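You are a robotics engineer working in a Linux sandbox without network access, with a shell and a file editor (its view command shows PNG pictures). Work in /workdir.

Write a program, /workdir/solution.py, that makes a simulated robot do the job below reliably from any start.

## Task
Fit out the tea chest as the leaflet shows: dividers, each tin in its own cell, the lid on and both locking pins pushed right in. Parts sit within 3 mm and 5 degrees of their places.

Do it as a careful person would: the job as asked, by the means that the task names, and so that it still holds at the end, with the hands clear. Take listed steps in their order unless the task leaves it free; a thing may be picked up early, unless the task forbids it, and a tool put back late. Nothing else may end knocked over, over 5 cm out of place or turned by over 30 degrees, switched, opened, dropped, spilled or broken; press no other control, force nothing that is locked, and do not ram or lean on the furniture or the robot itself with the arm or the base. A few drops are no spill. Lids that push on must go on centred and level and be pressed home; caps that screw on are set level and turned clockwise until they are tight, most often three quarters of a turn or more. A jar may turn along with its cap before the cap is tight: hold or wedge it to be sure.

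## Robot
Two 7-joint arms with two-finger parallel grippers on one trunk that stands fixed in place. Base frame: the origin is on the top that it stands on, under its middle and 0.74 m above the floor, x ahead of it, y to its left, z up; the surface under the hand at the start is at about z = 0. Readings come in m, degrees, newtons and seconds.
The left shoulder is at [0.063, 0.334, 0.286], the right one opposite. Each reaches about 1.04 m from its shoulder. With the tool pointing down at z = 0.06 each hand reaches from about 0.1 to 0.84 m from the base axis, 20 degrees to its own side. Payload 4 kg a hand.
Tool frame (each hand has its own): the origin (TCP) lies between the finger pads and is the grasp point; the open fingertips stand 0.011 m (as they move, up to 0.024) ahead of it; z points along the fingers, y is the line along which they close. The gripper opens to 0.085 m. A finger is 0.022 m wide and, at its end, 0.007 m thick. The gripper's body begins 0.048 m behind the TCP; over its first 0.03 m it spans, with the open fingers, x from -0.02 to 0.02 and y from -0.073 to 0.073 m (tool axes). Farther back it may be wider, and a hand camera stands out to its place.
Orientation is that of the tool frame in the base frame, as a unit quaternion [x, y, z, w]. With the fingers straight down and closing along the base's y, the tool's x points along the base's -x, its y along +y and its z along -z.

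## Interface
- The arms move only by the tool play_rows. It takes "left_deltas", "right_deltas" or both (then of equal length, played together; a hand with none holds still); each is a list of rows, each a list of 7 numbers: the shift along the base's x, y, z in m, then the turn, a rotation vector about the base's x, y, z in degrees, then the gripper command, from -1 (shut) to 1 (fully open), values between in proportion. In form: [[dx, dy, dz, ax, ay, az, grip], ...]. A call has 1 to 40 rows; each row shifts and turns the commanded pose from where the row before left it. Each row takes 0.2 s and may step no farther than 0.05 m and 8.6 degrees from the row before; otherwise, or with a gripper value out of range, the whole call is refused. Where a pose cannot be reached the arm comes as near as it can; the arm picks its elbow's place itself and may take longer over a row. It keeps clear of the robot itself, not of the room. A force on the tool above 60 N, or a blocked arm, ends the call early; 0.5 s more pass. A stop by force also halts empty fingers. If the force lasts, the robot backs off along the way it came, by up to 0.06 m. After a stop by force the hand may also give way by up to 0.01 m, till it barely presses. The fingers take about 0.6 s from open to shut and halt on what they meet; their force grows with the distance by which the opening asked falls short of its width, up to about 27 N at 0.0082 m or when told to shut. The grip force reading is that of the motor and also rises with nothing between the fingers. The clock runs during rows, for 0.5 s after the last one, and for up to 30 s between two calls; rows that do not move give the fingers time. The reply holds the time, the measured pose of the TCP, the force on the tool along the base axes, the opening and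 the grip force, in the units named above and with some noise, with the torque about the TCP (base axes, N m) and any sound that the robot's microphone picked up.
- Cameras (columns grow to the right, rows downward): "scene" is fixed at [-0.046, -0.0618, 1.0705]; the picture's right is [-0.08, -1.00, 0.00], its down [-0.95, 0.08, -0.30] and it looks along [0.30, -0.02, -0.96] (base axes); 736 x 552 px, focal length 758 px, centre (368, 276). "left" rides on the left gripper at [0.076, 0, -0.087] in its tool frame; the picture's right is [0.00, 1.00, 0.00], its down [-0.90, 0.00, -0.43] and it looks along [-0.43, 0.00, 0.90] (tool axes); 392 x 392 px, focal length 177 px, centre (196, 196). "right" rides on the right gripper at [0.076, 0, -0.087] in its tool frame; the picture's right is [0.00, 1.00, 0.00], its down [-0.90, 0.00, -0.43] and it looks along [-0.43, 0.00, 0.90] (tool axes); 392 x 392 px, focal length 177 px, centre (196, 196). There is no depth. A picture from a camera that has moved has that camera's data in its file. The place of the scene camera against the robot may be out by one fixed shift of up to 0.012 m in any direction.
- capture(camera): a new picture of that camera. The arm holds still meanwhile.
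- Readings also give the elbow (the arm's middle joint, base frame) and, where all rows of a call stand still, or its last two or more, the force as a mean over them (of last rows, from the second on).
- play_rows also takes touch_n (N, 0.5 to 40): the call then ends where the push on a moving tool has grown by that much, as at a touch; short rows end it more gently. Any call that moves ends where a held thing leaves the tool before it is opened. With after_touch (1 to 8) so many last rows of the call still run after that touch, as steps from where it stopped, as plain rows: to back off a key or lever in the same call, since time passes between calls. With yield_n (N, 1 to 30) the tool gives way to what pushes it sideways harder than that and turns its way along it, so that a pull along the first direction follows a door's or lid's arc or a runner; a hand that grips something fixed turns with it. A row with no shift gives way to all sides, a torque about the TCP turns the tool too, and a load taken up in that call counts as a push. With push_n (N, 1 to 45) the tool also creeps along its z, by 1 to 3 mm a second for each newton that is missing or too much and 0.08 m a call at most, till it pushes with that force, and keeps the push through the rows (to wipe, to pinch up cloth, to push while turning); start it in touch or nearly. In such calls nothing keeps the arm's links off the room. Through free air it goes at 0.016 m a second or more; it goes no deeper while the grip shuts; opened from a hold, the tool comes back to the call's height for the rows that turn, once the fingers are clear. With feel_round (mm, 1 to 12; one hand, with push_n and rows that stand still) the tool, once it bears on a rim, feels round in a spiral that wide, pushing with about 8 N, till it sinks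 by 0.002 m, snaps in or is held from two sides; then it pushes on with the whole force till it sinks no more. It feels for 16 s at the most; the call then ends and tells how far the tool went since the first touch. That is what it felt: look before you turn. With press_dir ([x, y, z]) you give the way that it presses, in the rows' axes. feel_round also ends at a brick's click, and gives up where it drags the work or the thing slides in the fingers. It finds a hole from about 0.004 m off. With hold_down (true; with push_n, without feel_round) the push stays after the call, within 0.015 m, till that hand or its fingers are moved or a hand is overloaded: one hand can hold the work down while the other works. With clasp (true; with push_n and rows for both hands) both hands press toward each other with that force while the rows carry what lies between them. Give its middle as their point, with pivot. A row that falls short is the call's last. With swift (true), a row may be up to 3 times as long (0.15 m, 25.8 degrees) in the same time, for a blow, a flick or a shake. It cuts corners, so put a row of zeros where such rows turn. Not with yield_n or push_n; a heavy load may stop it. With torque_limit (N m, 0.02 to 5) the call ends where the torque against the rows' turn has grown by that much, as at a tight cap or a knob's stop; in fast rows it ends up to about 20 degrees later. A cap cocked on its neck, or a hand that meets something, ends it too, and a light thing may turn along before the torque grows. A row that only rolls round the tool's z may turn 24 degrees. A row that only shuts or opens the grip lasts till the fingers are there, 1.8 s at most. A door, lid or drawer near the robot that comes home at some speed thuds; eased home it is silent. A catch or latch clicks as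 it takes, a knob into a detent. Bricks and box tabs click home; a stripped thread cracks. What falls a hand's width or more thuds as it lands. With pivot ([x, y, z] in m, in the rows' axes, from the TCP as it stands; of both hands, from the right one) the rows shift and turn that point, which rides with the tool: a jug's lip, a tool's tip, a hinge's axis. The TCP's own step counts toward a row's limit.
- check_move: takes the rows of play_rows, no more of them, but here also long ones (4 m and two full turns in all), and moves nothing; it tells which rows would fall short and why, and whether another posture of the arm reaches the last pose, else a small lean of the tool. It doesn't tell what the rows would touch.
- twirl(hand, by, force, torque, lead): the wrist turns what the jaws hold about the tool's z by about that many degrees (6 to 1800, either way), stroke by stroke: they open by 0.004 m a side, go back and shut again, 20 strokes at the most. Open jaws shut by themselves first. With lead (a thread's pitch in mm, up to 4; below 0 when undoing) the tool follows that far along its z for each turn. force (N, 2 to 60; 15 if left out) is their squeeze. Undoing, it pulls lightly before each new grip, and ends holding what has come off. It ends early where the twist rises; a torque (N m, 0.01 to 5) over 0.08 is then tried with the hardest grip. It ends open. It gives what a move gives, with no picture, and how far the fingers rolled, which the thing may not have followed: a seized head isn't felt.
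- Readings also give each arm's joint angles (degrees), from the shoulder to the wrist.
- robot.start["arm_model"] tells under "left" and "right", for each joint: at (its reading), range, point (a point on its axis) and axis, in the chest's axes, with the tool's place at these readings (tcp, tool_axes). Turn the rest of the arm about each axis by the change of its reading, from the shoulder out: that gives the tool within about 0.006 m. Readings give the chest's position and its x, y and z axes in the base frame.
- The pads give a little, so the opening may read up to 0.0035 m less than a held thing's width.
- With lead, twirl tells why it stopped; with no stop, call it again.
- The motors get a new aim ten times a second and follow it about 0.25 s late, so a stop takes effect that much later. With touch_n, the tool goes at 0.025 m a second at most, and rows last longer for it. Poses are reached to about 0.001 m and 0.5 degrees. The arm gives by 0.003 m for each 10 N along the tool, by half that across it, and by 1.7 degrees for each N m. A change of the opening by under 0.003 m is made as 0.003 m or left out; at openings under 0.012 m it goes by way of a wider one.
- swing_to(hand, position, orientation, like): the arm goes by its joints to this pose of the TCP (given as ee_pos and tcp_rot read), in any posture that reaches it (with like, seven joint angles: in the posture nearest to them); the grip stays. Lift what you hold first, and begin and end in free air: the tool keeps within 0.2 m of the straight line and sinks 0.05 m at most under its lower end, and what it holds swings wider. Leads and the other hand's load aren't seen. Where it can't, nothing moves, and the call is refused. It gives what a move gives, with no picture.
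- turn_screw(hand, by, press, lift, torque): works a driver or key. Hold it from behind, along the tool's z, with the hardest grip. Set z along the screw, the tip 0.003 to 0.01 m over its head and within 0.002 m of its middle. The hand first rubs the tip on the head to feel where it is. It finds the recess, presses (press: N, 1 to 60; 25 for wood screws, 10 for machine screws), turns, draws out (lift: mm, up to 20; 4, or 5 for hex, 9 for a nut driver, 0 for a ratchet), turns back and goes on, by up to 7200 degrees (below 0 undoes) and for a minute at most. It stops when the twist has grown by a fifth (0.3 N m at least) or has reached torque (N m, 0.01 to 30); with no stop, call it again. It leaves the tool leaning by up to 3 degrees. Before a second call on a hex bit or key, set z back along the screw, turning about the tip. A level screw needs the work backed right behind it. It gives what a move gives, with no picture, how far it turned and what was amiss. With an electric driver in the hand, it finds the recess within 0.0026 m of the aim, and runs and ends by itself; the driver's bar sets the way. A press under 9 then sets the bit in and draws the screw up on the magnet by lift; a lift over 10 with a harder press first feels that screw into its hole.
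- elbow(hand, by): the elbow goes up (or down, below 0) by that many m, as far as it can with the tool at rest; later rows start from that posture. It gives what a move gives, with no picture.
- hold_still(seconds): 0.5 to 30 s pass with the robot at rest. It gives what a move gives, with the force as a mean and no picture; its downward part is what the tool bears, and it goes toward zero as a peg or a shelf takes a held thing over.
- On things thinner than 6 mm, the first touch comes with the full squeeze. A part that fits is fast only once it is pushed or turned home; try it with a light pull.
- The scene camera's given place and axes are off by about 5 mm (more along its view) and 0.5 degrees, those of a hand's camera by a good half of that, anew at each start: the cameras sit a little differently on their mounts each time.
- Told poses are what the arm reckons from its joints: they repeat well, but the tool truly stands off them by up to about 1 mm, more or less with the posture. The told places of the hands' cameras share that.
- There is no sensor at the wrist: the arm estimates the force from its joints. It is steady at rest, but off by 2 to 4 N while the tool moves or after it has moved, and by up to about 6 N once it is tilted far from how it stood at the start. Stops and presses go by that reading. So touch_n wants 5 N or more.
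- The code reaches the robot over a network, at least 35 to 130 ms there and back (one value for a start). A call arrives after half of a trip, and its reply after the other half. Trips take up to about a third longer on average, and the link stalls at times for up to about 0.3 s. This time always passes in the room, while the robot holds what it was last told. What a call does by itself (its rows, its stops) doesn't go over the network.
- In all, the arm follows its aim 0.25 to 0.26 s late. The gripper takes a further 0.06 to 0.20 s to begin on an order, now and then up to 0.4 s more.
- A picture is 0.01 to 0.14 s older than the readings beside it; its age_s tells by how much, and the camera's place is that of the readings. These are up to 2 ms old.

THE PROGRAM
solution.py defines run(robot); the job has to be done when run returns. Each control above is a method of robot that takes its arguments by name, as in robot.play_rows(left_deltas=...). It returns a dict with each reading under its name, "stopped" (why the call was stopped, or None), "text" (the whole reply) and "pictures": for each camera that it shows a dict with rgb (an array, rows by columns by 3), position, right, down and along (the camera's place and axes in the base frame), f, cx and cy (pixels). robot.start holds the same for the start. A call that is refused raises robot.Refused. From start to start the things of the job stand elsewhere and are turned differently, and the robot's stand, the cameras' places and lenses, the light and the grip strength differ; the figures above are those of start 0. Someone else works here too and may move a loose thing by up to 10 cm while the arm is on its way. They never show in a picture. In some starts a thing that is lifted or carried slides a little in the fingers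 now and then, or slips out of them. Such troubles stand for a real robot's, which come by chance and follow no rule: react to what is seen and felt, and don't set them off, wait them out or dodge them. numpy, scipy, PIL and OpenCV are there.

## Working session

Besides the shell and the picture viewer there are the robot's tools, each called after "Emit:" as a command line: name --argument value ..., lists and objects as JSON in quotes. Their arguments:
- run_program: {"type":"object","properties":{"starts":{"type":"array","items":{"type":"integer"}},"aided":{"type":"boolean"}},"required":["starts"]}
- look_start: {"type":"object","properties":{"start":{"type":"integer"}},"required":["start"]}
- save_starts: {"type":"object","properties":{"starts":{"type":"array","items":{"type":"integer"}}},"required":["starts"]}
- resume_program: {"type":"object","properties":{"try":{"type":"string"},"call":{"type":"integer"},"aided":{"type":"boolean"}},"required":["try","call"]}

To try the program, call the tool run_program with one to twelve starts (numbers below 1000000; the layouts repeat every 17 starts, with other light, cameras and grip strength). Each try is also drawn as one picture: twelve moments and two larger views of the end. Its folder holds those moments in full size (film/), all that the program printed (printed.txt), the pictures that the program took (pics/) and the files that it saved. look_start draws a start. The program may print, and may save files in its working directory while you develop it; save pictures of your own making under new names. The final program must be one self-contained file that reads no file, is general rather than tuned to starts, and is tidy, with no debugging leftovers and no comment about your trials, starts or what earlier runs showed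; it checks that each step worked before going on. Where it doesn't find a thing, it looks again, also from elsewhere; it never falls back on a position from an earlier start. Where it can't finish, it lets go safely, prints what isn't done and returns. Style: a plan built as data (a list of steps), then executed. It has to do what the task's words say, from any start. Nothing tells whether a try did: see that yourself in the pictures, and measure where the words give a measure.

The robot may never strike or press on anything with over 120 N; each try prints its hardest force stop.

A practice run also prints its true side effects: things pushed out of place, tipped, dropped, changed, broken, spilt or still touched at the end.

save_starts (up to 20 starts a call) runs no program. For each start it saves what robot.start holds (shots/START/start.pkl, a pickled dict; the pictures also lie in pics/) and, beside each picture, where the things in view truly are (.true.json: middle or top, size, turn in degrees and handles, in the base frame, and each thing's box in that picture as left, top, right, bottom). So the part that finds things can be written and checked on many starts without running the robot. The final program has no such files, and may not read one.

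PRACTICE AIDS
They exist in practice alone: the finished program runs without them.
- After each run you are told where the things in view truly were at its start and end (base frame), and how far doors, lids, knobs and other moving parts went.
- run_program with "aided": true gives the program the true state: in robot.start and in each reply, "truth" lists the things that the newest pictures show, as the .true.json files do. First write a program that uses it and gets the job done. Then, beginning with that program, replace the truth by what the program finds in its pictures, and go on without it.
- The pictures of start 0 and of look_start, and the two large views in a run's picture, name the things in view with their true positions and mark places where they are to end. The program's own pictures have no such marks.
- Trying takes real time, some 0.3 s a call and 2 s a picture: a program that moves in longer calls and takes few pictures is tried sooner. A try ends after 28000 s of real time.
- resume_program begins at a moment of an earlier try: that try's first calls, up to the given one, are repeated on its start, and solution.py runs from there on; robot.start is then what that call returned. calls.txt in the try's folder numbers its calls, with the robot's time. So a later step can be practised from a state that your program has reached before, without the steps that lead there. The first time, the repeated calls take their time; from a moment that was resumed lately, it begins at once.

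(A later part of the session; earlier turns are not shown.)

```bash
cd /workdir; cat src/h_bench.py
```

```text
# ---------------------------------------------------------------- looking at the bench

# What the hands keep out of, in mm from the chest: two walls, the leaflet and the corner with the cruet stand.
FURNITURE = [block((400, -900, -100), (600, 900, 1500)), block((-900, -800, -100), (900, -595, 1500)),
             Box(pose((0.285, 0.03, 0.133), turn(EY, 36)), np.array([0.012, 0.23, 0.175])),
             block((215, -570, 0), (400, -250, 32)), block((240, -480, 0), (335, -335, 90))]
# Where nothing is sought or put down: round the cruet stand and off the table's edges.
OUT_OF_BOUNDS = [block((192, -570, 0), (400, -250, 30)),
                 block((-1500, -900, -100), (-385, 1500, 0)), block((-1500, 590, -100), (900, 1500, 0))]
WORK_AREA = np.array([(-0.37, -0.57), (0.33, 0.58)])
CLUTTER = block((-2, -2, -1), (2, 2, CLUTTER_TOP), 1)
MAT_TOP = 9 * MM
PLATE = patch(14, [(-78.5, z) for z in (16, 19, 22)], -EY)[:, :3] @ turn(EZ, 90)

BEARINGS = np.array([EZ] + [turn(EZ, azimuth) @ turn(EY, slant) @ EZ for slant in (18, 35, 50, 65)
                            for azimuth in range(0, 360, 30)])
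SPOTS = np.array([(0, -0.25), (0.4, -0.2), (-0.4, -0.2), (0, -0.55), (0, 0.05)])
SPOT_COSTS = np.array([0, 0.3, 0.3, 0.3, 0.3])


def aimed(z):
    return Rotation.align_vectors([z], [EZ])[0].as_matrix()


CAMERA_TURNS = np.array([[[aimed(-bearing) @ turn(EZ, roll) @ aimed([*spot, 1]).T for roll in range(0, 360, 30)]
                          for spot in SPOTS] for bearing in BEARINGS])


def degrees_from(direction):
    return np.degrees(np.arccos(np.clip(BEARINGS @ unit(direction), -1, 1)))


def unlike(views, point):
    """A cost for each bearing that is close to one of these views."""
    return sum((np.maximum(0, 48 - degrees_from(view.bearing(point))) / 8 for view in views), np.zeros(len(BEARINGS)))


def grid(lo, hi, step):
    x, y = np.meshgrid(*(np.arange(a, b, step) for a, b in zip(lo, hi)))
    return np.c_[x.ravel(), y.ravel(), np.zeros(x.size)]


class Bench:
    """The arms, their cameras and what they have seen."""

    def __init__(self, robot):
        self.robot = robot
        readings = {key: value for key, value in robot.start.items() if key.startswith(HANDS)}
        self.arms = [Arm(robot, name, readings) for name in HANDS]
        self.cameras = {arm: Camera(inv(arm.T) @ told_pose(robot.start["pictures"][arm.name])) for arm in self.arms}
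        self.chest = Part(Step("chest", THE_CHEST, "walnut", np.eye(4)))
        self.parts = [Part(step) for step in PLAN]
        self.lid = next(part for part in self.parts if part.kind is THE_LID)
        self.furniture = [block((450, -900, 0), (900, 900, 280))]
        self.backdrop, self.fixtures = [], []
        self.area = np.array([(0.0, -0.6), (0.6, 0.6)])
        self.flat = np.zeros((0, 3))
        self.surveys = 0

    def other(self, arm):
        return self.arms[1 - self.arms.index(arm)]

    def by_distance(self, point):
        return sorted(self.arms, key=lambda arm: abs(arm.chain.shoulder[1] - point[1]))

    def things(self, *left_out):
        return [box for part in [self.chest, *self.parts] if part not in left_out for box in part.boxes]

    def walls(self, arm, parked=False):
        """All that an arm's links must miss; the other arm counts as it stands, or as parked."""
        other = self.other(arm)
        return self.furniture + MAST + other.body(other.parked if parked else other.q)

    # ---- getting about

    def travel(self, arm, q):
        held = [part for part in self.parts if part.carrier is arm]
        return arm.travel(q, self.walls(arm), self.things(*held) + [CLUTTER])

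    def park(self, arm):
        if np.abs(arm.q - arm.parked).max() < 8:
            return
        arm.rise()
        for _ in range(3):
            if self.travel(arm, arm.parked):
                return
            arm.shift(0.05 * unit(EZ - arm.T[:3, 2]))
        raise Setback(f"the {arm.name} arm finds no way out")

    def capture(self, arm):
        picture = self.robot.capture(camera=arm.name)["pictures"][arm.name]
        other = self.other(arm)
        blockers = self.backdrop + MAST + other.body(other.q) + arm.links(arm.q)
        return View(picture, self.cameras[arm], arm.T, arm.gap, blockers)

    def look(self, arm, point, reach, costs, subject=None, spot_costs=SPOT_COSTS):
        """Pictures a point from about so far, along the cheapest clear bearing. None if the arm cannot."""
        if arm.opening < FULL_GAP:
            arm.rise()
            arm.set_gap(FULL_GAP)
        walls, things = self.walls(arm), self.things(subject)
        eyes = point + np.multiply.outer(reach * np.array([1, 1.3]), BEARINGS)
        marks = point + np.vstack([np.zeros(3), CORNERS[1::2] * 12 * MM])
        marks = np.broadcast_to(marks[:, None, None], (len(marks), *eyes.shape))
        costs = costs + 5 * hidden(marks, eyes, walls + arm.column + things).mean(0) + np.array([[0], [0.8]])
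        poses = pose(eyes[:, :, None, None], CAMERA_TURNS) @ inv(self.cameras[arm].mount)
        costs = (costs[..., None, None] + spot_costs[:, None]).repeat(poses.shape[3], -1).ravel()
        poses = poses.reshape(-1, 4, 4)
        costs = costs + tilt(poses) / 45 + apart(arm.T, poses)[1] / 250
        costs[lowest(poses, arm.balls()[::4]) < CRUISE] = np.inf
        order = np.argsort(costs)[:np.isfinite(costs).sum()]
        for batch in np.array_split(order, 1 + len(order) // 250)[:8]:
            q, awkward = arm.postures(poses[batch, None], walls)
            total = costs[batch] + awkward + arm.effort(q)
            clear = (i for i in np.argsort(total)[:np.isfinite(total).sum()]
                     if room_for(poses[batch[i]], arm.balls(), walls + things + arm.column) > 0.018)
            for i in islice(clear, 4):
                if self.travel(arm, arm.chain.settle(q[i], poses[batch[i]])[0]):
                    return self.capture(arm)
        return None

    def look_with_either(self, arms, point, reach, costs, subject=None):
        for arm in arms:
            self.park(self.other(arm))
            view = self.look(arm, point, reach, costs, subject)
            if view:
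                return view
        raise Setback("neither camera can get a view")

    # ---- telling things in pictures

    def sights(self, part, views):
        return [Sight(view, part.colour, self.things(part)) for view in views]

    def seeds(self, part, sights, area, count):
        """The likeliest places of a part's middle, each with the height of what it would lie on."""
        girth = part.shape.girth
        ground = grid(*area, np.clip(0.6 * girth, 4 * MM, 15 * MM))
        if part is not self.chest:
            tops = [Box(holder.T, np.array([0.1, 0.115, 1])) for holder in (self.chest, self.lid) if holder.boxes]
            ground = np.vstack([ground, ground[least_distance(tops, ground) < 0] + 0.052 * EZ])
        points = np.vstack([ground + height * EZ for height in part.kind.heights])
        free = least_distance(self.things(part) + self.backdrop + MAST, points) > min(0.7 * girth, 0.012)
        points = np.c_[points, np.tile(ground[:, 2], len(part.kind.heights))][free]
        if part.colour == "white":
            scores = votes(sights, [dark_print(sight) for sight in sights], points[:, :3], 0.6 * girth)
        else:
            scores = votes(sights, [sight.likeness for sight in sights], points[:, :3], girth)
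        return peaks(points, scores, max(1.7 * girth, 0.02), count)

    def merit(self, part, found, sights):
        """How well a fit is borne out by its edges, its colour and its print."""
        merit = found.support * np.sqrt(filled(part.shape, found.T, sights))
        if part.kind is TEA_TIN:
            merit *= min(1.0, (0.25 if part.colour == "white" else 0.6) + 2 * abs(lettering(found.T, sights)))
        return merit

    def refine(self, part, poses, sights):
        """The best fit that grows from some poses, or None if it is another part or clashes with one."""
        shape, kind = part.shape, part.kind
        stages = SEARCH[2:] if kind is LOCKING_PIN else SEARCH
        first = fit(shape, poses, sights, stages, kind.freedom)[0]
        poses = first.T @ kind.lookalikes
        found = max(first, fit(shape, poses, sights, SEARCH[2:], kind.freedom)[0], key=weight)
        if kind.rival and weight(fit(kind.rival, poses, sights, SEARCH[2:], kind.freedom)[0]) > weight(found):
            return None
        T = found.T
        if kind is TEA_TIN and lettering(T, sights) + 0.1 * T[2, 2] < 0:
            T = T @ pose(R=turn(EX, 180))
        core = apply(T, shape.middle + np.outer([-1, 0, 1], EX) * shape.girth)
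        if least_distance(self.things(part), core).min() < -1 * MM:
            return None
        return found._replace(T=settled(shape, T, kind.slack))

    def recognise(self, part, views, area, count, least):
        """Seeks a part in an area of the table. Its pose, or None if nothing has the least merit."""
        sights = self.sights(part, views)
        starts = [guesses(part.shape, seed, seed[3]) for seed in self.seeds(part, sights, area, count)]
        if part.boxes:
            starts.insert(0, np.vstack([part.T[None], guesses(part.shape, part.middle, 0.0)]))
        best = None
        for poses in starts:
            found = self.refine(part, poses, sights)
            merit = self.merit(part, found, sights) if found else 0
            if merit > least:
                best, least = found.T, merit
            if best is not None and least > SURE:
                break
        return best

    def around(self, part):
        return np.clip(part.middle[:2] + [[-0.15], [0.15]], *self.area)

    def track(self, part, views, stages=POLISH):
        """Fits a part where it is believed to be. Returns the fit and its merit."""
        sights = self.sights(part, views)
        found = fit(part.shape, part.T, sights, stages, part.kind.freedom)[0]
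        return found, self.merit(part, found, sights)

    # ---- the chest

    def find_chest(self):
        """Finds the chest from high up, and with it the furniture."""
        for arm in self.arms:
            x, _, z = arm.T[:3, 3]
            arm.shift(max(0, 0.36 - z) * EZ, step=0.04)
            arm.shift(min(0, 0.4 - x) * EX, step=0.04)
        views = [self.capture(arm) for arm in self.arms]
        for y in (0, 0.15, -0.15, 0.35, -0.35):
            point = np.array([0.27, y, 0.03])
            views = views[-3:] + [self.look_with_either(self.by_distance(point), point, 0.42, degrees_from(EZ) / 10)]
            T = self.recognise(self.chest, views, self.area, 4, 0.2)
            if T is not None:
                break
        else:
            raise Setback("the chest is nowhere to be seen")
        self.chest.believe(levelled(nearest(T @ CHEST.symmetries, np.eye(4)), 0))
        origin = pose(self.chest.T[:3, 3])
        self.furniture, self.area = moved(origin, FURNITURE), WORK_AREA + origin[:2, 3]
        feet = [Box(pose(arm.chain.shoulder * (1, 1, 0)), np.array([0.06, 0.06, 0.004])) for arm in self.arms]
        self.backdrop = self.furniture + moved(origin, OUT_OF_BOUNDS) + feet

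    def calibrate(self, arm):
        """Learns how a camera sits on its hand from views all round the chest, and finds the chest's front."""
        views = []
        for i, azimuth in enumerate(range(0, 360, 45)):
            bearing = turn(EZ, arm.side * azimuth) @ turn(EY, (18, 40)[i % 2]) @ EZ
            spot_costs = 2.0 * (np.arange(len(SPOTS)) != (1, 0, 2, 3)[i % 4])
            view = self.look(arm, self.chest.middle, 0.21, degrees_from(bearing) / 12, self.chest, spot_costs)
            views += [view] if view else []
        self.follow_chest(views[-2:])
        sights = [sight for sight in self.sights(self.chest, views)
                  if fit(CHEST, self.chest.T, [sight], SEARCH[2:], FLAT)[0].support > 0.2]
        if len(sights) < 3:
            raise Setback("the chest was not seen often enough")
        ways = levelled(calibrate(self.cameras[arm], CHEST, self.chest.T, sights), 0) @ CHEST.symmetries
        brass = [colour_share("brass", apply(T, PLATE), -T[:3, 0], views) for T in ways]
        self.chest.believe(ways[int(brass[1] > brass[0] + 0.4)])

    def follow_chest(self, views):
        """Brings the chest's place up to date, by its lid once that is on. False if it isn't seen."""
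        part = self.lid if self.lid.carrier is self.chest else self.chest
        sights = self.sights(part, views)
        found = fit(part.shape, part.T, sights, SEARCH[3:], FLAT)[0]
        if found.seen < 150:
            return False
        if found.support < 0.22:
            poses = pose(grid(*self.around(part), 0.025)) @ levelled(part.T, part.T[2, 3])
            poses[:, :2, 3] -= part.T[:2, 3]
            poses = poses[:, None] @ pose(R=[turn(EZ, yaw) for yaw in range(-45, 46, 15)])
            bare = [Sight(view, part.colour, [box for other in self.parts if other.carrier is not self.chest
                                              for box in other.boxes]) for view in views]
            found = fit(part.shape, poses, bare, SEARCH, FLAT)[0]
            if found.support < 0.2:
                return False
        self.chest.believe(levelled(found.T if part is self.chest else found.T @ inv(part.local), 0))
        return True

    # ---- the loose parts

    def survey(self, calibrating=False):
        """Looks over the whole table, each time from other places, and seeks every loose part anew."""
        (x0, y0), (x1, y1) = self.area
        bearing = turn(EZ, 130 * self.surveys) @ turn(EY, 25 * bool(self.surveys)) @ EZ
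        self.surveys += 1
        views = []
        for arm in self.arms:
            self.park(self.other(arm))
            if calibrating:
                self.calibrate(arm)
            for along, out in ((0.65, 0.2), (0.65, 0.62), (0.45, 0.75), (0.25, 0.62), (0.25, 0.2)):
                point = np.array([x0 + along * (x1 - x0), (y0 + y1 + arm.side * out * (y1 - y0)) / 2, 0.03])
                views.append(self.look(arm, point, 0.31, degrees_from(bearing) / 15))
        views = [view for view in views if view]
        self.follow_chest(views)
        loose = [part for part in self.parts if part.carrier is None]
        for part in loose:
            part.believe(None)
        for part in sorted(loose, key=lambda part: (part.colour in ("white", "ivory"), -part.shape.girth)):
            part.believe(self.recognise(part, views, self.area, 7, 0.13))
        if calibrating:
            self.fixtures = [box for part in loose if part.boxes for box in moved(part.T, part.kind.holder)]
        self.flat = self.flat_spots(views)

    def flat_spots(self, views):
        """Points with nothing but table, or nothing but mat, for some way round."""
        spots = []
        ring = np.array([turn(EZ, 40 * i) @ EX * 0.048 * (1 - i % 3 / 3) for i in range(27)])
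        for height in (0, MAT_TOP):
            points = grid(*self.area, 0.015) + height * EZ
            total, count = np.zeros((2, len(points), len(ring)))
            for view in views:
                uv, depth = view.project(points[:, None] + ring)
                shown = view.shows(uv, depth, view.depths(self.things()))
                suits = view.likeness("mat") if height else band(view.hsv[..., 1], -1, 0.17, 0.04)
                total, count = total + shown * lookup(suits, uv), count + shown
            spots.append(points[(total >= 0.55 * count).all(1) & ((count > 0).mean(1) > 0.7)])
        return np.vstack(spots)

    def locate(self, part):
        """Looks at a part from near by, until views from different sides agree. Returns those views."""
        views = []
        for _ in range(10):
            if not part.boxes:
                self.survey()
                views = []
                if not part.boxes:
                    raise Setback("it is nowhere to be seen")
            middle = part.middle
            costs = unlike(views, middle)
            if part.kind is TEA_TIN and len(views) > 1:
                costs += np.minimum(*(degrees_from(s * part.T[:3, 2]) for s in (1, -1))) / 20
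            reach = 0.15 + 0.7 * np.abs(part.shape.hull[:, :2]).max() + 0.02 * (part.kind is TEA_TIN)
            views = views[-2:] + [self.look_with_either(self.by_distance(middle), middle, reach, costs, part)]
            if len(views) < 2:
                continue
            T = self.recognise(part, views, self.around(part), 4, 0.15)
            if T is None:
                if len(views) > 2:
                    part.believe(None)
                continue
            part.believe(T)
            views = [view for view in views if self.bears_out(view, part)] if self.bears_out(views[-1], part) else []
            sure = part.kind is not TEA_TIN or lettering(T, self.sights(part, views)) > 0.12 or len(views) > 2
            if len(views) > 1 and sure and np.linalg.norm(part.middle - middle) < 0.04:
                self.refresh(part, views)
                return views
        raise Setback("no two views of it agree")

    def bears_out(self, view, part):
        found, merit = self.track(part, [view], POLISH[2:])
        return merit > 0.09 and np.linalg.norm(found.T[:3, 3] - part.T[:3, 3]) < 6 * MM

    def refresh(self, subject, views):
        """Checks that the neighbours of a part still are where they were."""
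        for part in self.parts:
            if part is subject or part.carrier or not part.boxes or np.linalg.norm(part.middle - subject.middle) > 0.2:
                continue
            found, merit = self.track(part, views)
            if merit < 0.13 and found.seen > 100:
                T = self.recognise(part, views, self.around(part), 3, 0.17)
                part.believe(part.T if T is None else T)
```

```bash
cd /workdir; cat src/i_choose.py src/j_fit.py
```

```text
# ---------------------------------------------------------------- choosing arm, grip and goal

Move = namedtuple("Move", "cost arm grip opening target home drop")
APPROACH = 0.04
LET_GO = 10 * MM


def to_cruise(T, balls, least=0.0):
    return raised(T, max(least, CRUISE - lowest(T, balls)))


def with_load(part, held, gap):
    """The hand with a part that it holds at a pose, as balls in the tool frame."""
    hull = part.shape.hull
    return np.vstack([hand_balls(gap), np.c_[apply(held, hull[:, :3]), hull[:, 3]]])


def pick_track(part, grip, opening):
    """Tool poses: over the part, just short of it, at it, and with it lifted."""
    grasp = part.T @ grip.T
    near = grasp @ pose(-APPROACH * EZ)
    return np.array([to_cruise(near, hand_balls(opening)), near, grasp,
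                     to_cruise(grasp, with_load(part, inv(grip.T), grip.width), 0.06)])


def way_out(part, target, home):
    return target[:3, :3] @ part.kind.way_out if home else EZ


def place_track(part, held, width, target, home):
    """Tool poses with a part in the hand: over its target, ready for the last stroke, and there."""
    goal = target @ inv(held)
    ready = pose(way_out(part, target, home) * part.kind.stroke) @ goal
    return np.array([to_cruise(ready, with_load(part, held, width)), ready, goal])


class Chooser:
    """Weighs the ways of taking one part as it lies now. Grips that have failed count against it."""

    def __init__(self, bench, part, failed):
        self.bench, self.part, self.failed = bench, part, failed
        self.walls = {arm: bench.walls(arm, parked=True) for arm in bench.arms}
        self.picks = {}

    def track_cost(self, arm, track, gap):
        walls = self.walls[arm]
        q, cost = arm.postures(track[None], walls)
        if not np.isfinite(cost[0]):
            return np.inf, q[0]
        room = room_for(track, hand_balls(gap), walls + arm.column).min()
        return (cost[0] + max(0, 0.02 - room) / 0.008 if room > 5 * MM else np.inf), q[0]

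    def pick_cost(self, arm, grip):
        """The cost of taking the part so, the opening to come with and the posture over it."""
        part = self.part
        others = self.bench.things(*[other for other in self.bench.parts if other.name == part.name])
        things = others + part.boxes + self.bench.fixtures
        options = [(np.inf, 0, None)]
        for i, extra in enumerate(part.kind.openings):
            opening = grip.width + extra
            track = pick_track(part, grip, opening)
            if lowest(track[2], hand_balls(grip.width)) < MAT_TOP + MM and not grip.by_feel:
                break
            passing = np.concatenate([track[2] @ pose(np.outer([0, -0.012, -0.025, -0.04], EZ)),
                                      raised(track[2], np.array([0.015, 0.035]))])
            room = room_for(passing[:4], hand_balls(opening), things).min()
            room = min(room, room_for(passing[4:], hand_balls(grip.width), others).min() + 3 * MM)
            if room > 2 * MM:
                cost, q = self.track_cost(arm, track, opening)
                options.append((cost + 0.3 * i + max(0, 7 * MM - room) / (3 * MM), opening, q))
                if room > 7 * MM:
                    break
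        return min(options, key=lambda option: option[0])

    def drop(self, grip, goal, out, most):
        """The least height over its goal at which the fingers have room to open, or None."""
        things = self.bench.things(self.part)
        for drop in np.arange(0, most + 1e-6, 2 * MM):
            poses = pose(np.outer(drop + np.array([0, 0.012, 0.03]), out)) @ goal
            if all(room_for(poses, hand_balls(gap), things).min() > MM for gap in (grip.width + LET_GO, grip.width)):
                return drop
        return None

    def weigh(self, arm, grip, target, home):
        if (arm, id(grip)) not in self.picks:
            self.picks[arm, id(grip)] = self.pick_cost(arm, grip)
        picking, opening, q_pick = self.picks[arm, id(grip)]
        if not np.isfinite(picking):
            return None
        part = self.part
        absolute = self.bench.chest.T @ target if home else target
        track = place_track(part, inv(grip.T), grip.width, absolute, home)
        if not home and not grip.by_feel and lowest(track[2], hand_balls(grip.width)) < MAT_TOP + MM:
            return None
        placing, q_place = self.track_cost(arm, track, grip.width + LET_GO)
        if not np.isfinite(placing):
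            return None
        drop = self.drop(grip, track[2], way_out(part, absolute, home), 0.022 * (home and part.kind is TEA_TIN))
        if drop is None:
            return None
        cost = (picking + placing + 0.4 * arm.effort(q_place, q_pick) + (drop > 0) + drop / (6 * MM)
                + sum(1.5 if grip is other else 0.5 for used, other in self.failed if used is arm))
        return Move(cost, arm, grip, opening, target, home, drop)

    def best(self, targets, costs, home):
        """The cheapest move to any of the targets, or None."""
        part, grips = self.part, self.part.kind.grips
        tools = np.array([grip.T for grip in grips])
        picking = tilt(part.T @ tools)[:, None]
        placing = tilt((self.bench.chest.T @ targets if home else targets)[None] @ tools[:, None])
        bounds = (np.array([[grip.cost] for grip in grips]) + costs + (picking / 40) ** 2 + picking / 100
                  + (placing / (20 if home else 45)) ** 2 + placing / 100)
        bounds[(picking > 78) | (placing > (35 if home else 78))] = np.inf
        best = None
        for i, j in zip(*np.unravel_index(np.argsort(bounds, None)[:np.isfinite(bounds).sum()], bounds.shape)):
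            if best and bounds[i, j] + (0.8 if home else 2.0) > best.cost:
                break
            for arm in self.bench.arms:
                move = self.weigh(arm, grips[i], targets[j], home)
                if move and (not best or move.cost + bounds[i, j] < best.cost):
                    best = move._replace(cost=move.cost + bounds[i, j])
        return best

    def spare_places(self, rests):
        """Poses on free flat spots, with costs that tell how hard it would be to take the part from there."""
        bench, part = self.bench, self.part
        room = least_distance(bench.things(part) + bench.fixtures + bench.backdrop + MAST, bench.flat + 0.02 * EZ)
        room -= np.abs(part.shape.hull[:, :2]).max()
        reach = np.array([np.linalg.norm((bench.flat - arm.chain.shoulder)[:, :2], axis=1) for arm in bench.arms])
        scores = 2 + 15 * np.minimum(room, 0.05) - 3 * np.abs(np.clip(reach, 0.34, 0.65) - reach).sum(0)
        spots = peaks(bench.flat, np.where(room > 0.012, scores, 0), 0.08, 5)
        places = [pose(spot, turn(EZ, yaw)) @ rest for spot in spots for yaw in range(0, 360, 45) for rest in rests]
        return np.reshape(places, (-1, 4, 4)), np.array([self.regrip_cost(T) for T in places])

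    def regrip_cost(self, T):
        """The cost of taking the part from a pose, by a grip from which it can then be set upright."""
        part = copy(self.part)
        part.believe(T)
        later = Chooser(self.bench, part, [])
        grips = sorted(part.kind.grips, key=lambda grip: grip.cost)
        tools = np.array([grip.T for grip in grips])
        worst = np.maximum(tilt(T @ tools), tilt(tools))
        return min(later.pick_cost(arm, grips[i])[0] for i in np.flatnonzero(worst < worst.min() + 1)[:2]
                   for arm in self.bench.arms)

    def choose(self):
        """Straight into the chest if that is sound; else first onto the table, upright if it can be."""
        shape = self.part.shape
        targets = self.part.place @ shape.symmetries
        direct = self.best(targets, np.zeros(len(targets)), True)
        if direct and direct.cost < 9:
            return direct
        aside = self.best(*self.spare_places(shape.rests[:1]), False)
        if direct and not (aside and aside.cost + 2 < direct.cost):
            return direct
        aside = aside or self.best(*self.spare_places([rest for rest in shape.rests if abs(rest[2, 2]) < 0.01]), False)
        if not aside:
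            raise Setback("no grip reaches it")
        return aside


# ---------------------------------------------------------------- taking, fitting and checking

ATTEMPTS = 8
NUDGES = [(0, 0), (0, 0), (0, 1), (0, -1), (1, 0), (-1, 0), (1, 1), (-1, -1), (1, -1), (-1, 1), (0, 2), (0, -2)]
IN_HAND = np.array([5 * MM, 0.3 * MM, 5 * MM, 0.004, 0.1, 0.005])
ON_THE_KNOB = np.array([4 * MM, 1 * MM, 4 * MM, 0.02, 0.06, 0.06])
TOUCH = 7


class Fitter:
    """Brings parts to their places, one at a time."""

    def __init__(self, bench):
        self.bench = bench
        self.failed = []

    def reach(self, arm, track):
        """Swings to the first pose of a track, in a posture that can follow the rest."""
        q, cost = arm.postures(track[None], self.bench.walls(arm))
        if not (np.isfinite(cost[0]) and self.bench.travel(arm, arm.chain.settle(q[0], track[0])[0])):
            raise Setback(f"the {arm.name} arm finds no way there")

    def pick(self, part, move, views):
        bench, arm, grip = self.bench, move.arm, move.grip
        bench.park(bench.other(arm))
        arm.set_gap(move.opening)
        track = pick_track(part, grip, move.opening)
        self.reach(arm, track)
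        arm.go(track[1], touch_n=TOUCH + 3)
        view = bench.capture(arm)
        if not bench.bears_out(view, part):
            raise Setback("it is no longer where it was")
        part.believe(settled(part.shape, bench.track(part, views + [view])[0].T, part.kind.slack))
        _, near, grasp, lifted = pick_track(part, grip, move.opening)
        arm.go(near)
        if grip.by_feel:
            arm.go(raised(grasp, 6 * MM), touch_n=TOUCH)
            if not arm.shift(-15 * MM * EZ, step=2 * MM, touch_n=TOUCH - 1) or arm.T[2, 3] > grasp[2, 3] + 2 * MM:
                raise Setback("the fingertips did not find what it lies on")
            arm.shift(1.2 * MM * EZ)
        else:
            arm.go(grasp, touch_n=TOUCH + 2)
        held = inv(arm.T) @ part.T
        arm.set_gap(0)
        if not -3.6 * MM < arm.gap - grip.width < 1.6 * MM:
            raise Setback(f"the fingers shut to {arm.gap / MM:.1f} mm on it")
        self.hold(part, arm, held)
        if arm.shift(0.025 * EZ, step=5 * MM, touch_n=18):
            raise Setback("it does not come free")
        arm.move(lifted)

    def hold(self, part, arm, held):
        part.carrier, part.local = arm, held
        arm.load = with_load(part, held, 0)[-len(part.shape.hull):]
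        arm.least_gap = arm.gap - max(2.5 * MM, 0.2 * arm.gap)

    def let_go(self, part, arm, out):
        """Opens the fingers a little and takes the hand away."""
        arm.load = None
        part.believe(part.T)
        arm.set_gap(arm.gap + LET_GO)
        arm.shift(0.012 * out, step=5 * MM)
        arm.rise()

    def inspect(self, part, arm, with_other):
        """Measures how the part sits in the fingers; the other hand's camera sees it from the side."""
        bench, other = self.bench, self.bench.other(arm)
        views = [bench.capture(arm)]
        if with_other:
            costs = np.minimum(*(degrees_from(s * arm.T[:3, 1] + 0.6 * EZ) for s in (1, -1))) / 20
            view = bench.look(other, part.middle, 0.17 + 0.7 * part.shape.girth, costs, part)
            views += [view] if view else []
            bench.park(other)
        to_tool = np.kron(np.eye(2), part.local[:3, :3])
        prior = to_tool.T @ np.diag((ON_THE_KNOB if part.kind is THE_LID else IN_HAND) ** -2.0) @ to_tool
        slides = [twist([x, 0, z, 0, angle, 0]) for x, z, angle in product((0, -0.006, 0.006), (0, 0.007), (0, -0.15, 0.15))]
        sights = bench.sights(part, views)
        still = fit(part.shape, part.T, sights, POLISH, prior)[0]
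        slid = fit(part.shape, arm.T @ np.array(slides) @ part.local, sights, ((8, 18), (6, 12)) + POLISH, prior)[0]
        found = slid if weight(slid) > 1.15 * weight(still) else still
        if found.support > 0.2:
            self.hold(part, arm, inv(arm.T) @ found.T)
        return views

    def put_down(self, part, arm, target):
        """Stands the held part on the table."""
        self.reach(arm, place_track(part, part.local, arm.gap, target, False))
        self.inspect(part, arm, False)
        _, ready, goal = place_track(part, part.local, arm.gap, target, False)
        arm.go(ready, touch_n=TOUCH + 3)
        arm.shift(-(part.kind.stroke + 6 * MM) * EZ, step=5 * MM, touch_n=TOUCH + 1)
        self.let_go(part, arm, EZ)

    def insert(self, part, move):
        """Carries the held part to the chest and slides it home, feeling round if it catches."""
        bench, arm, kind = self.bench, move.arm, part.kind

        def track():
            return place_track(part, part.local, arm.gap, bench.chest.T @ move.target, True)

        self.reach(arm, track())
        overhead = [bench.capture(arm)]
        bench.follow_chest(overhead)
        for i, nudge in enumerate(NUDGES):
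            if apart(arm.T, track()[1])[0] > 0.008:
                arm.go(raised(track()[1], arm.T[2, 3] - track()[1][2, 3]), touch_n=TOUCH + 3)
                arm.go(track()[1], touch_n=TOUCH + 3)
            views = self.inspect(part, arm, i in (1, 6) or i == 0 and kind is not TEA_TIN)
            if not bench.follow_chest(views + overhead):
                raise Setback("the chest is not to be seen")
            overhead = []
            _, ready, goal = track()
            target = bench.chest.T @ move.target
            out = way_out(part, target, True)
            across = np.array([axis for axis in target[:3, :3].T if abs(axis @ out) < 0.5])
            arm.go(pose(kind.play * (nudge @ across)) @ ready, touch_n=TOUCH + 3)
            if self.stroke(arm, kind, goal[:3, 3] + move.drop * out, out, 0 if move.drop else 2.5 * MM):
                self.let_go(part, arm, out)
                part.believe(target)
                return
            arm.shift(out * ((ready - arm.T)[:3, 3] @ out), step=5 * MM)
        raise Setback("it does not go in")

    def stroke(self, arm, kind, goal, out, beyond):
        """Pushes toward a goal for the TCP, gently at first and firmly once inside. True if it got there."""
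        def left():
            return (arm.T[:3, 3] - goal) @ out

        stopped = arm.shift(-out * (left() + beyond), step=4 * MM, touch_n=TOUCH)
        if stopped and left() < 0.6 * kind.stroke:
            arm.shift(-out * (max(left(), 0) + beyond + 1.5 * MM), step=2 * MM, touch_n=kind.firm)
        return left() < 3 * MM

    def shortfall(self, part):
        """How far the part stands out of its place, or None if it is not over it at all."""
        target = nearest(self.bench.chest.T @ part.place @ part.shape.symmetries, part.T)
        corners = part.shape.hull[:, :3]
        errors = apply(inv(target) @ part.T, corners) - corners
        along = errors @ part.kind.way_out
        aside = np.linalg.norm(errors - np.outer(along, part.kind.way_out), axis=1).mean()
        return along.max() if aside < 4.5 * MM and along.max() < 0.6 * part.kind.stroke else None

    def confirm(self, part, arm):
        """Sees from two sides where the part has ended up. True if it is home."""
        bench, middle = self.bench, part.middle
        views = [bench.capture(arm)]
        costs = unlike(views, middle) + np.minimum(*(degrees_from(s * part.T[:3, 1] + 1.2 * EZ) for s in (1, -1))) / 25
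        views.append(bench.look_with_either([arm, bench.other(arm)], middle, 0.18, costs, part))
        if part is not bench.lid:
            bench.follow_chest(views)
        found, merit = bench.track(part, views)
        if merit < 0.15:
            return False
        part.believe(found.T)
        return self.is_home(part)

    def is_home(self, part):
        shortfall = self.shortfall(part)
        if shortfall is None or shortfall > 2.6 * MM:
            return False
        part.believe(nearest(self.bench.chest.T @ part.place @ part.shape.symmetries, part.T), self.bench.chest)
        return True

    def press(self, part):
        """Pushes a part that stands proud of its place the rest of the way, with shut fingers."""
        bench, kind = self.bench, part.kind
        target = bench.chest.T @ part.place
        out = way_out(part, target, True)
        options = []
        for arm, yaw in product(bench.arms, (0, 180)):
            goal = target @ pose(np.multiply(kind.push_point, MM) + fingertip(0) * EZ, downward(yaw))
            ready = pose(out * (self.shortfall(part) + 8 * MM)) @ goal
            track = np.array([to_cruise(ready, hand_balls(0), 0.03), ready, goal])
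            options.append((arm.postures(track[None], bench.walls(arm, parked=True))[1][0], arm, track))
        _, arm, track = min(options, key=lambda option: option[0])
        bench.park(bench.other(arm))
        arm.set_gap(0)
        self.reach(arm, track)
        arm.go(track[1], touch_n=TOUCH + 3)
        arm.shift(track[2][:3, 3] - track[1][:3, 3] - 4 * MM * out, step=2 * MM, touch_n=kind.firm + 4)
        arm.shift(0.012 * out, step=5 * MM)
        arm.rise()
        part.believe(target)
        return arm

    def attempt(self, part, pressed):
        """One go at a part, from a fresh look at it. True if it is then home."""
        views = self.bench.locate(part)
        if self.is_home(part):
            return True
        if self.shortfall(part) is not None and len(pressed) < 2:
            pressed.append(part)
            return self.confirm(part, self.press(part))
        move = Chooser(self.bench, part, self.failed).choose()
        origin = part.T
        try:
            self.pick(part, move, views)
            if not move.home:
                self.put_down(part, move.arm, move.target)
                return False
            self.insert(part, move)
        except (Setback, self.bench.robot.Refused):
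            self.failed.append((move.arm, move.grip))
            self.recover(part, move.arm, origin)
            raise
        return self.confirm(part, move.arm)

    def recover(self, part, arm, origin):
        """Leaves the hand empty and clear; what it still holds goes back where it came from."""
        if arm.load is not None:
            try:
                arm.rise()
                self.put_down(part, arm, origin)
            except (Setback, self.bench.robot.Refused):
                if arm.load is not None:
                    self.lower_and_let_go(part, arm)
        if part.carrier is arm:
            part.believe(raised(part.T, -lowest(part.T, part.shape.hull)))
        arm.set_gap(max(arm.opening, arm.gap + LET_GO * (arm.opening == 0)))
        arm.rise()

    def lower_and_let_go(self, part, arm):
        with suppress(Slipped):
            arm.shift(-lowest(arm.T, arm.balls()) * EZ, step=5 * MM, touch_n=TOUCH + 1)
            self.let_go(part, arm, EZ)

    def fit_in(self, part):
        self.failed, pressed = [], []
        for _ in range(ATTEMPTS):
            try:
                if self.attempt(part, pressed):
                    return True
            except (Setback, self.bench.robot.Refused) as trouble:
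                print(f"{part.name}: {trouble}")
        return False


def run(robot):
    bench = Bench(robot)
    fitter, to_do = Fitter(bench), list(bench.parts)
    try:
        bench.find_chest()
        bench.survey(calibrating=True)
        while to_do and fitter.fit_in(to_do[0]):
            to_do.pop(0)
    except (Setback, robot.Refused) as trouble:
        print(f"Stopped: {trouble}")
    for arm in bench.arms:
        with suppress(Setback, robot.Refused):
            bench.park(arm)
    print("Not done: " + ", ".join(part.name for part in to_do) if to_do else "The tea chest is fitted out.")
```

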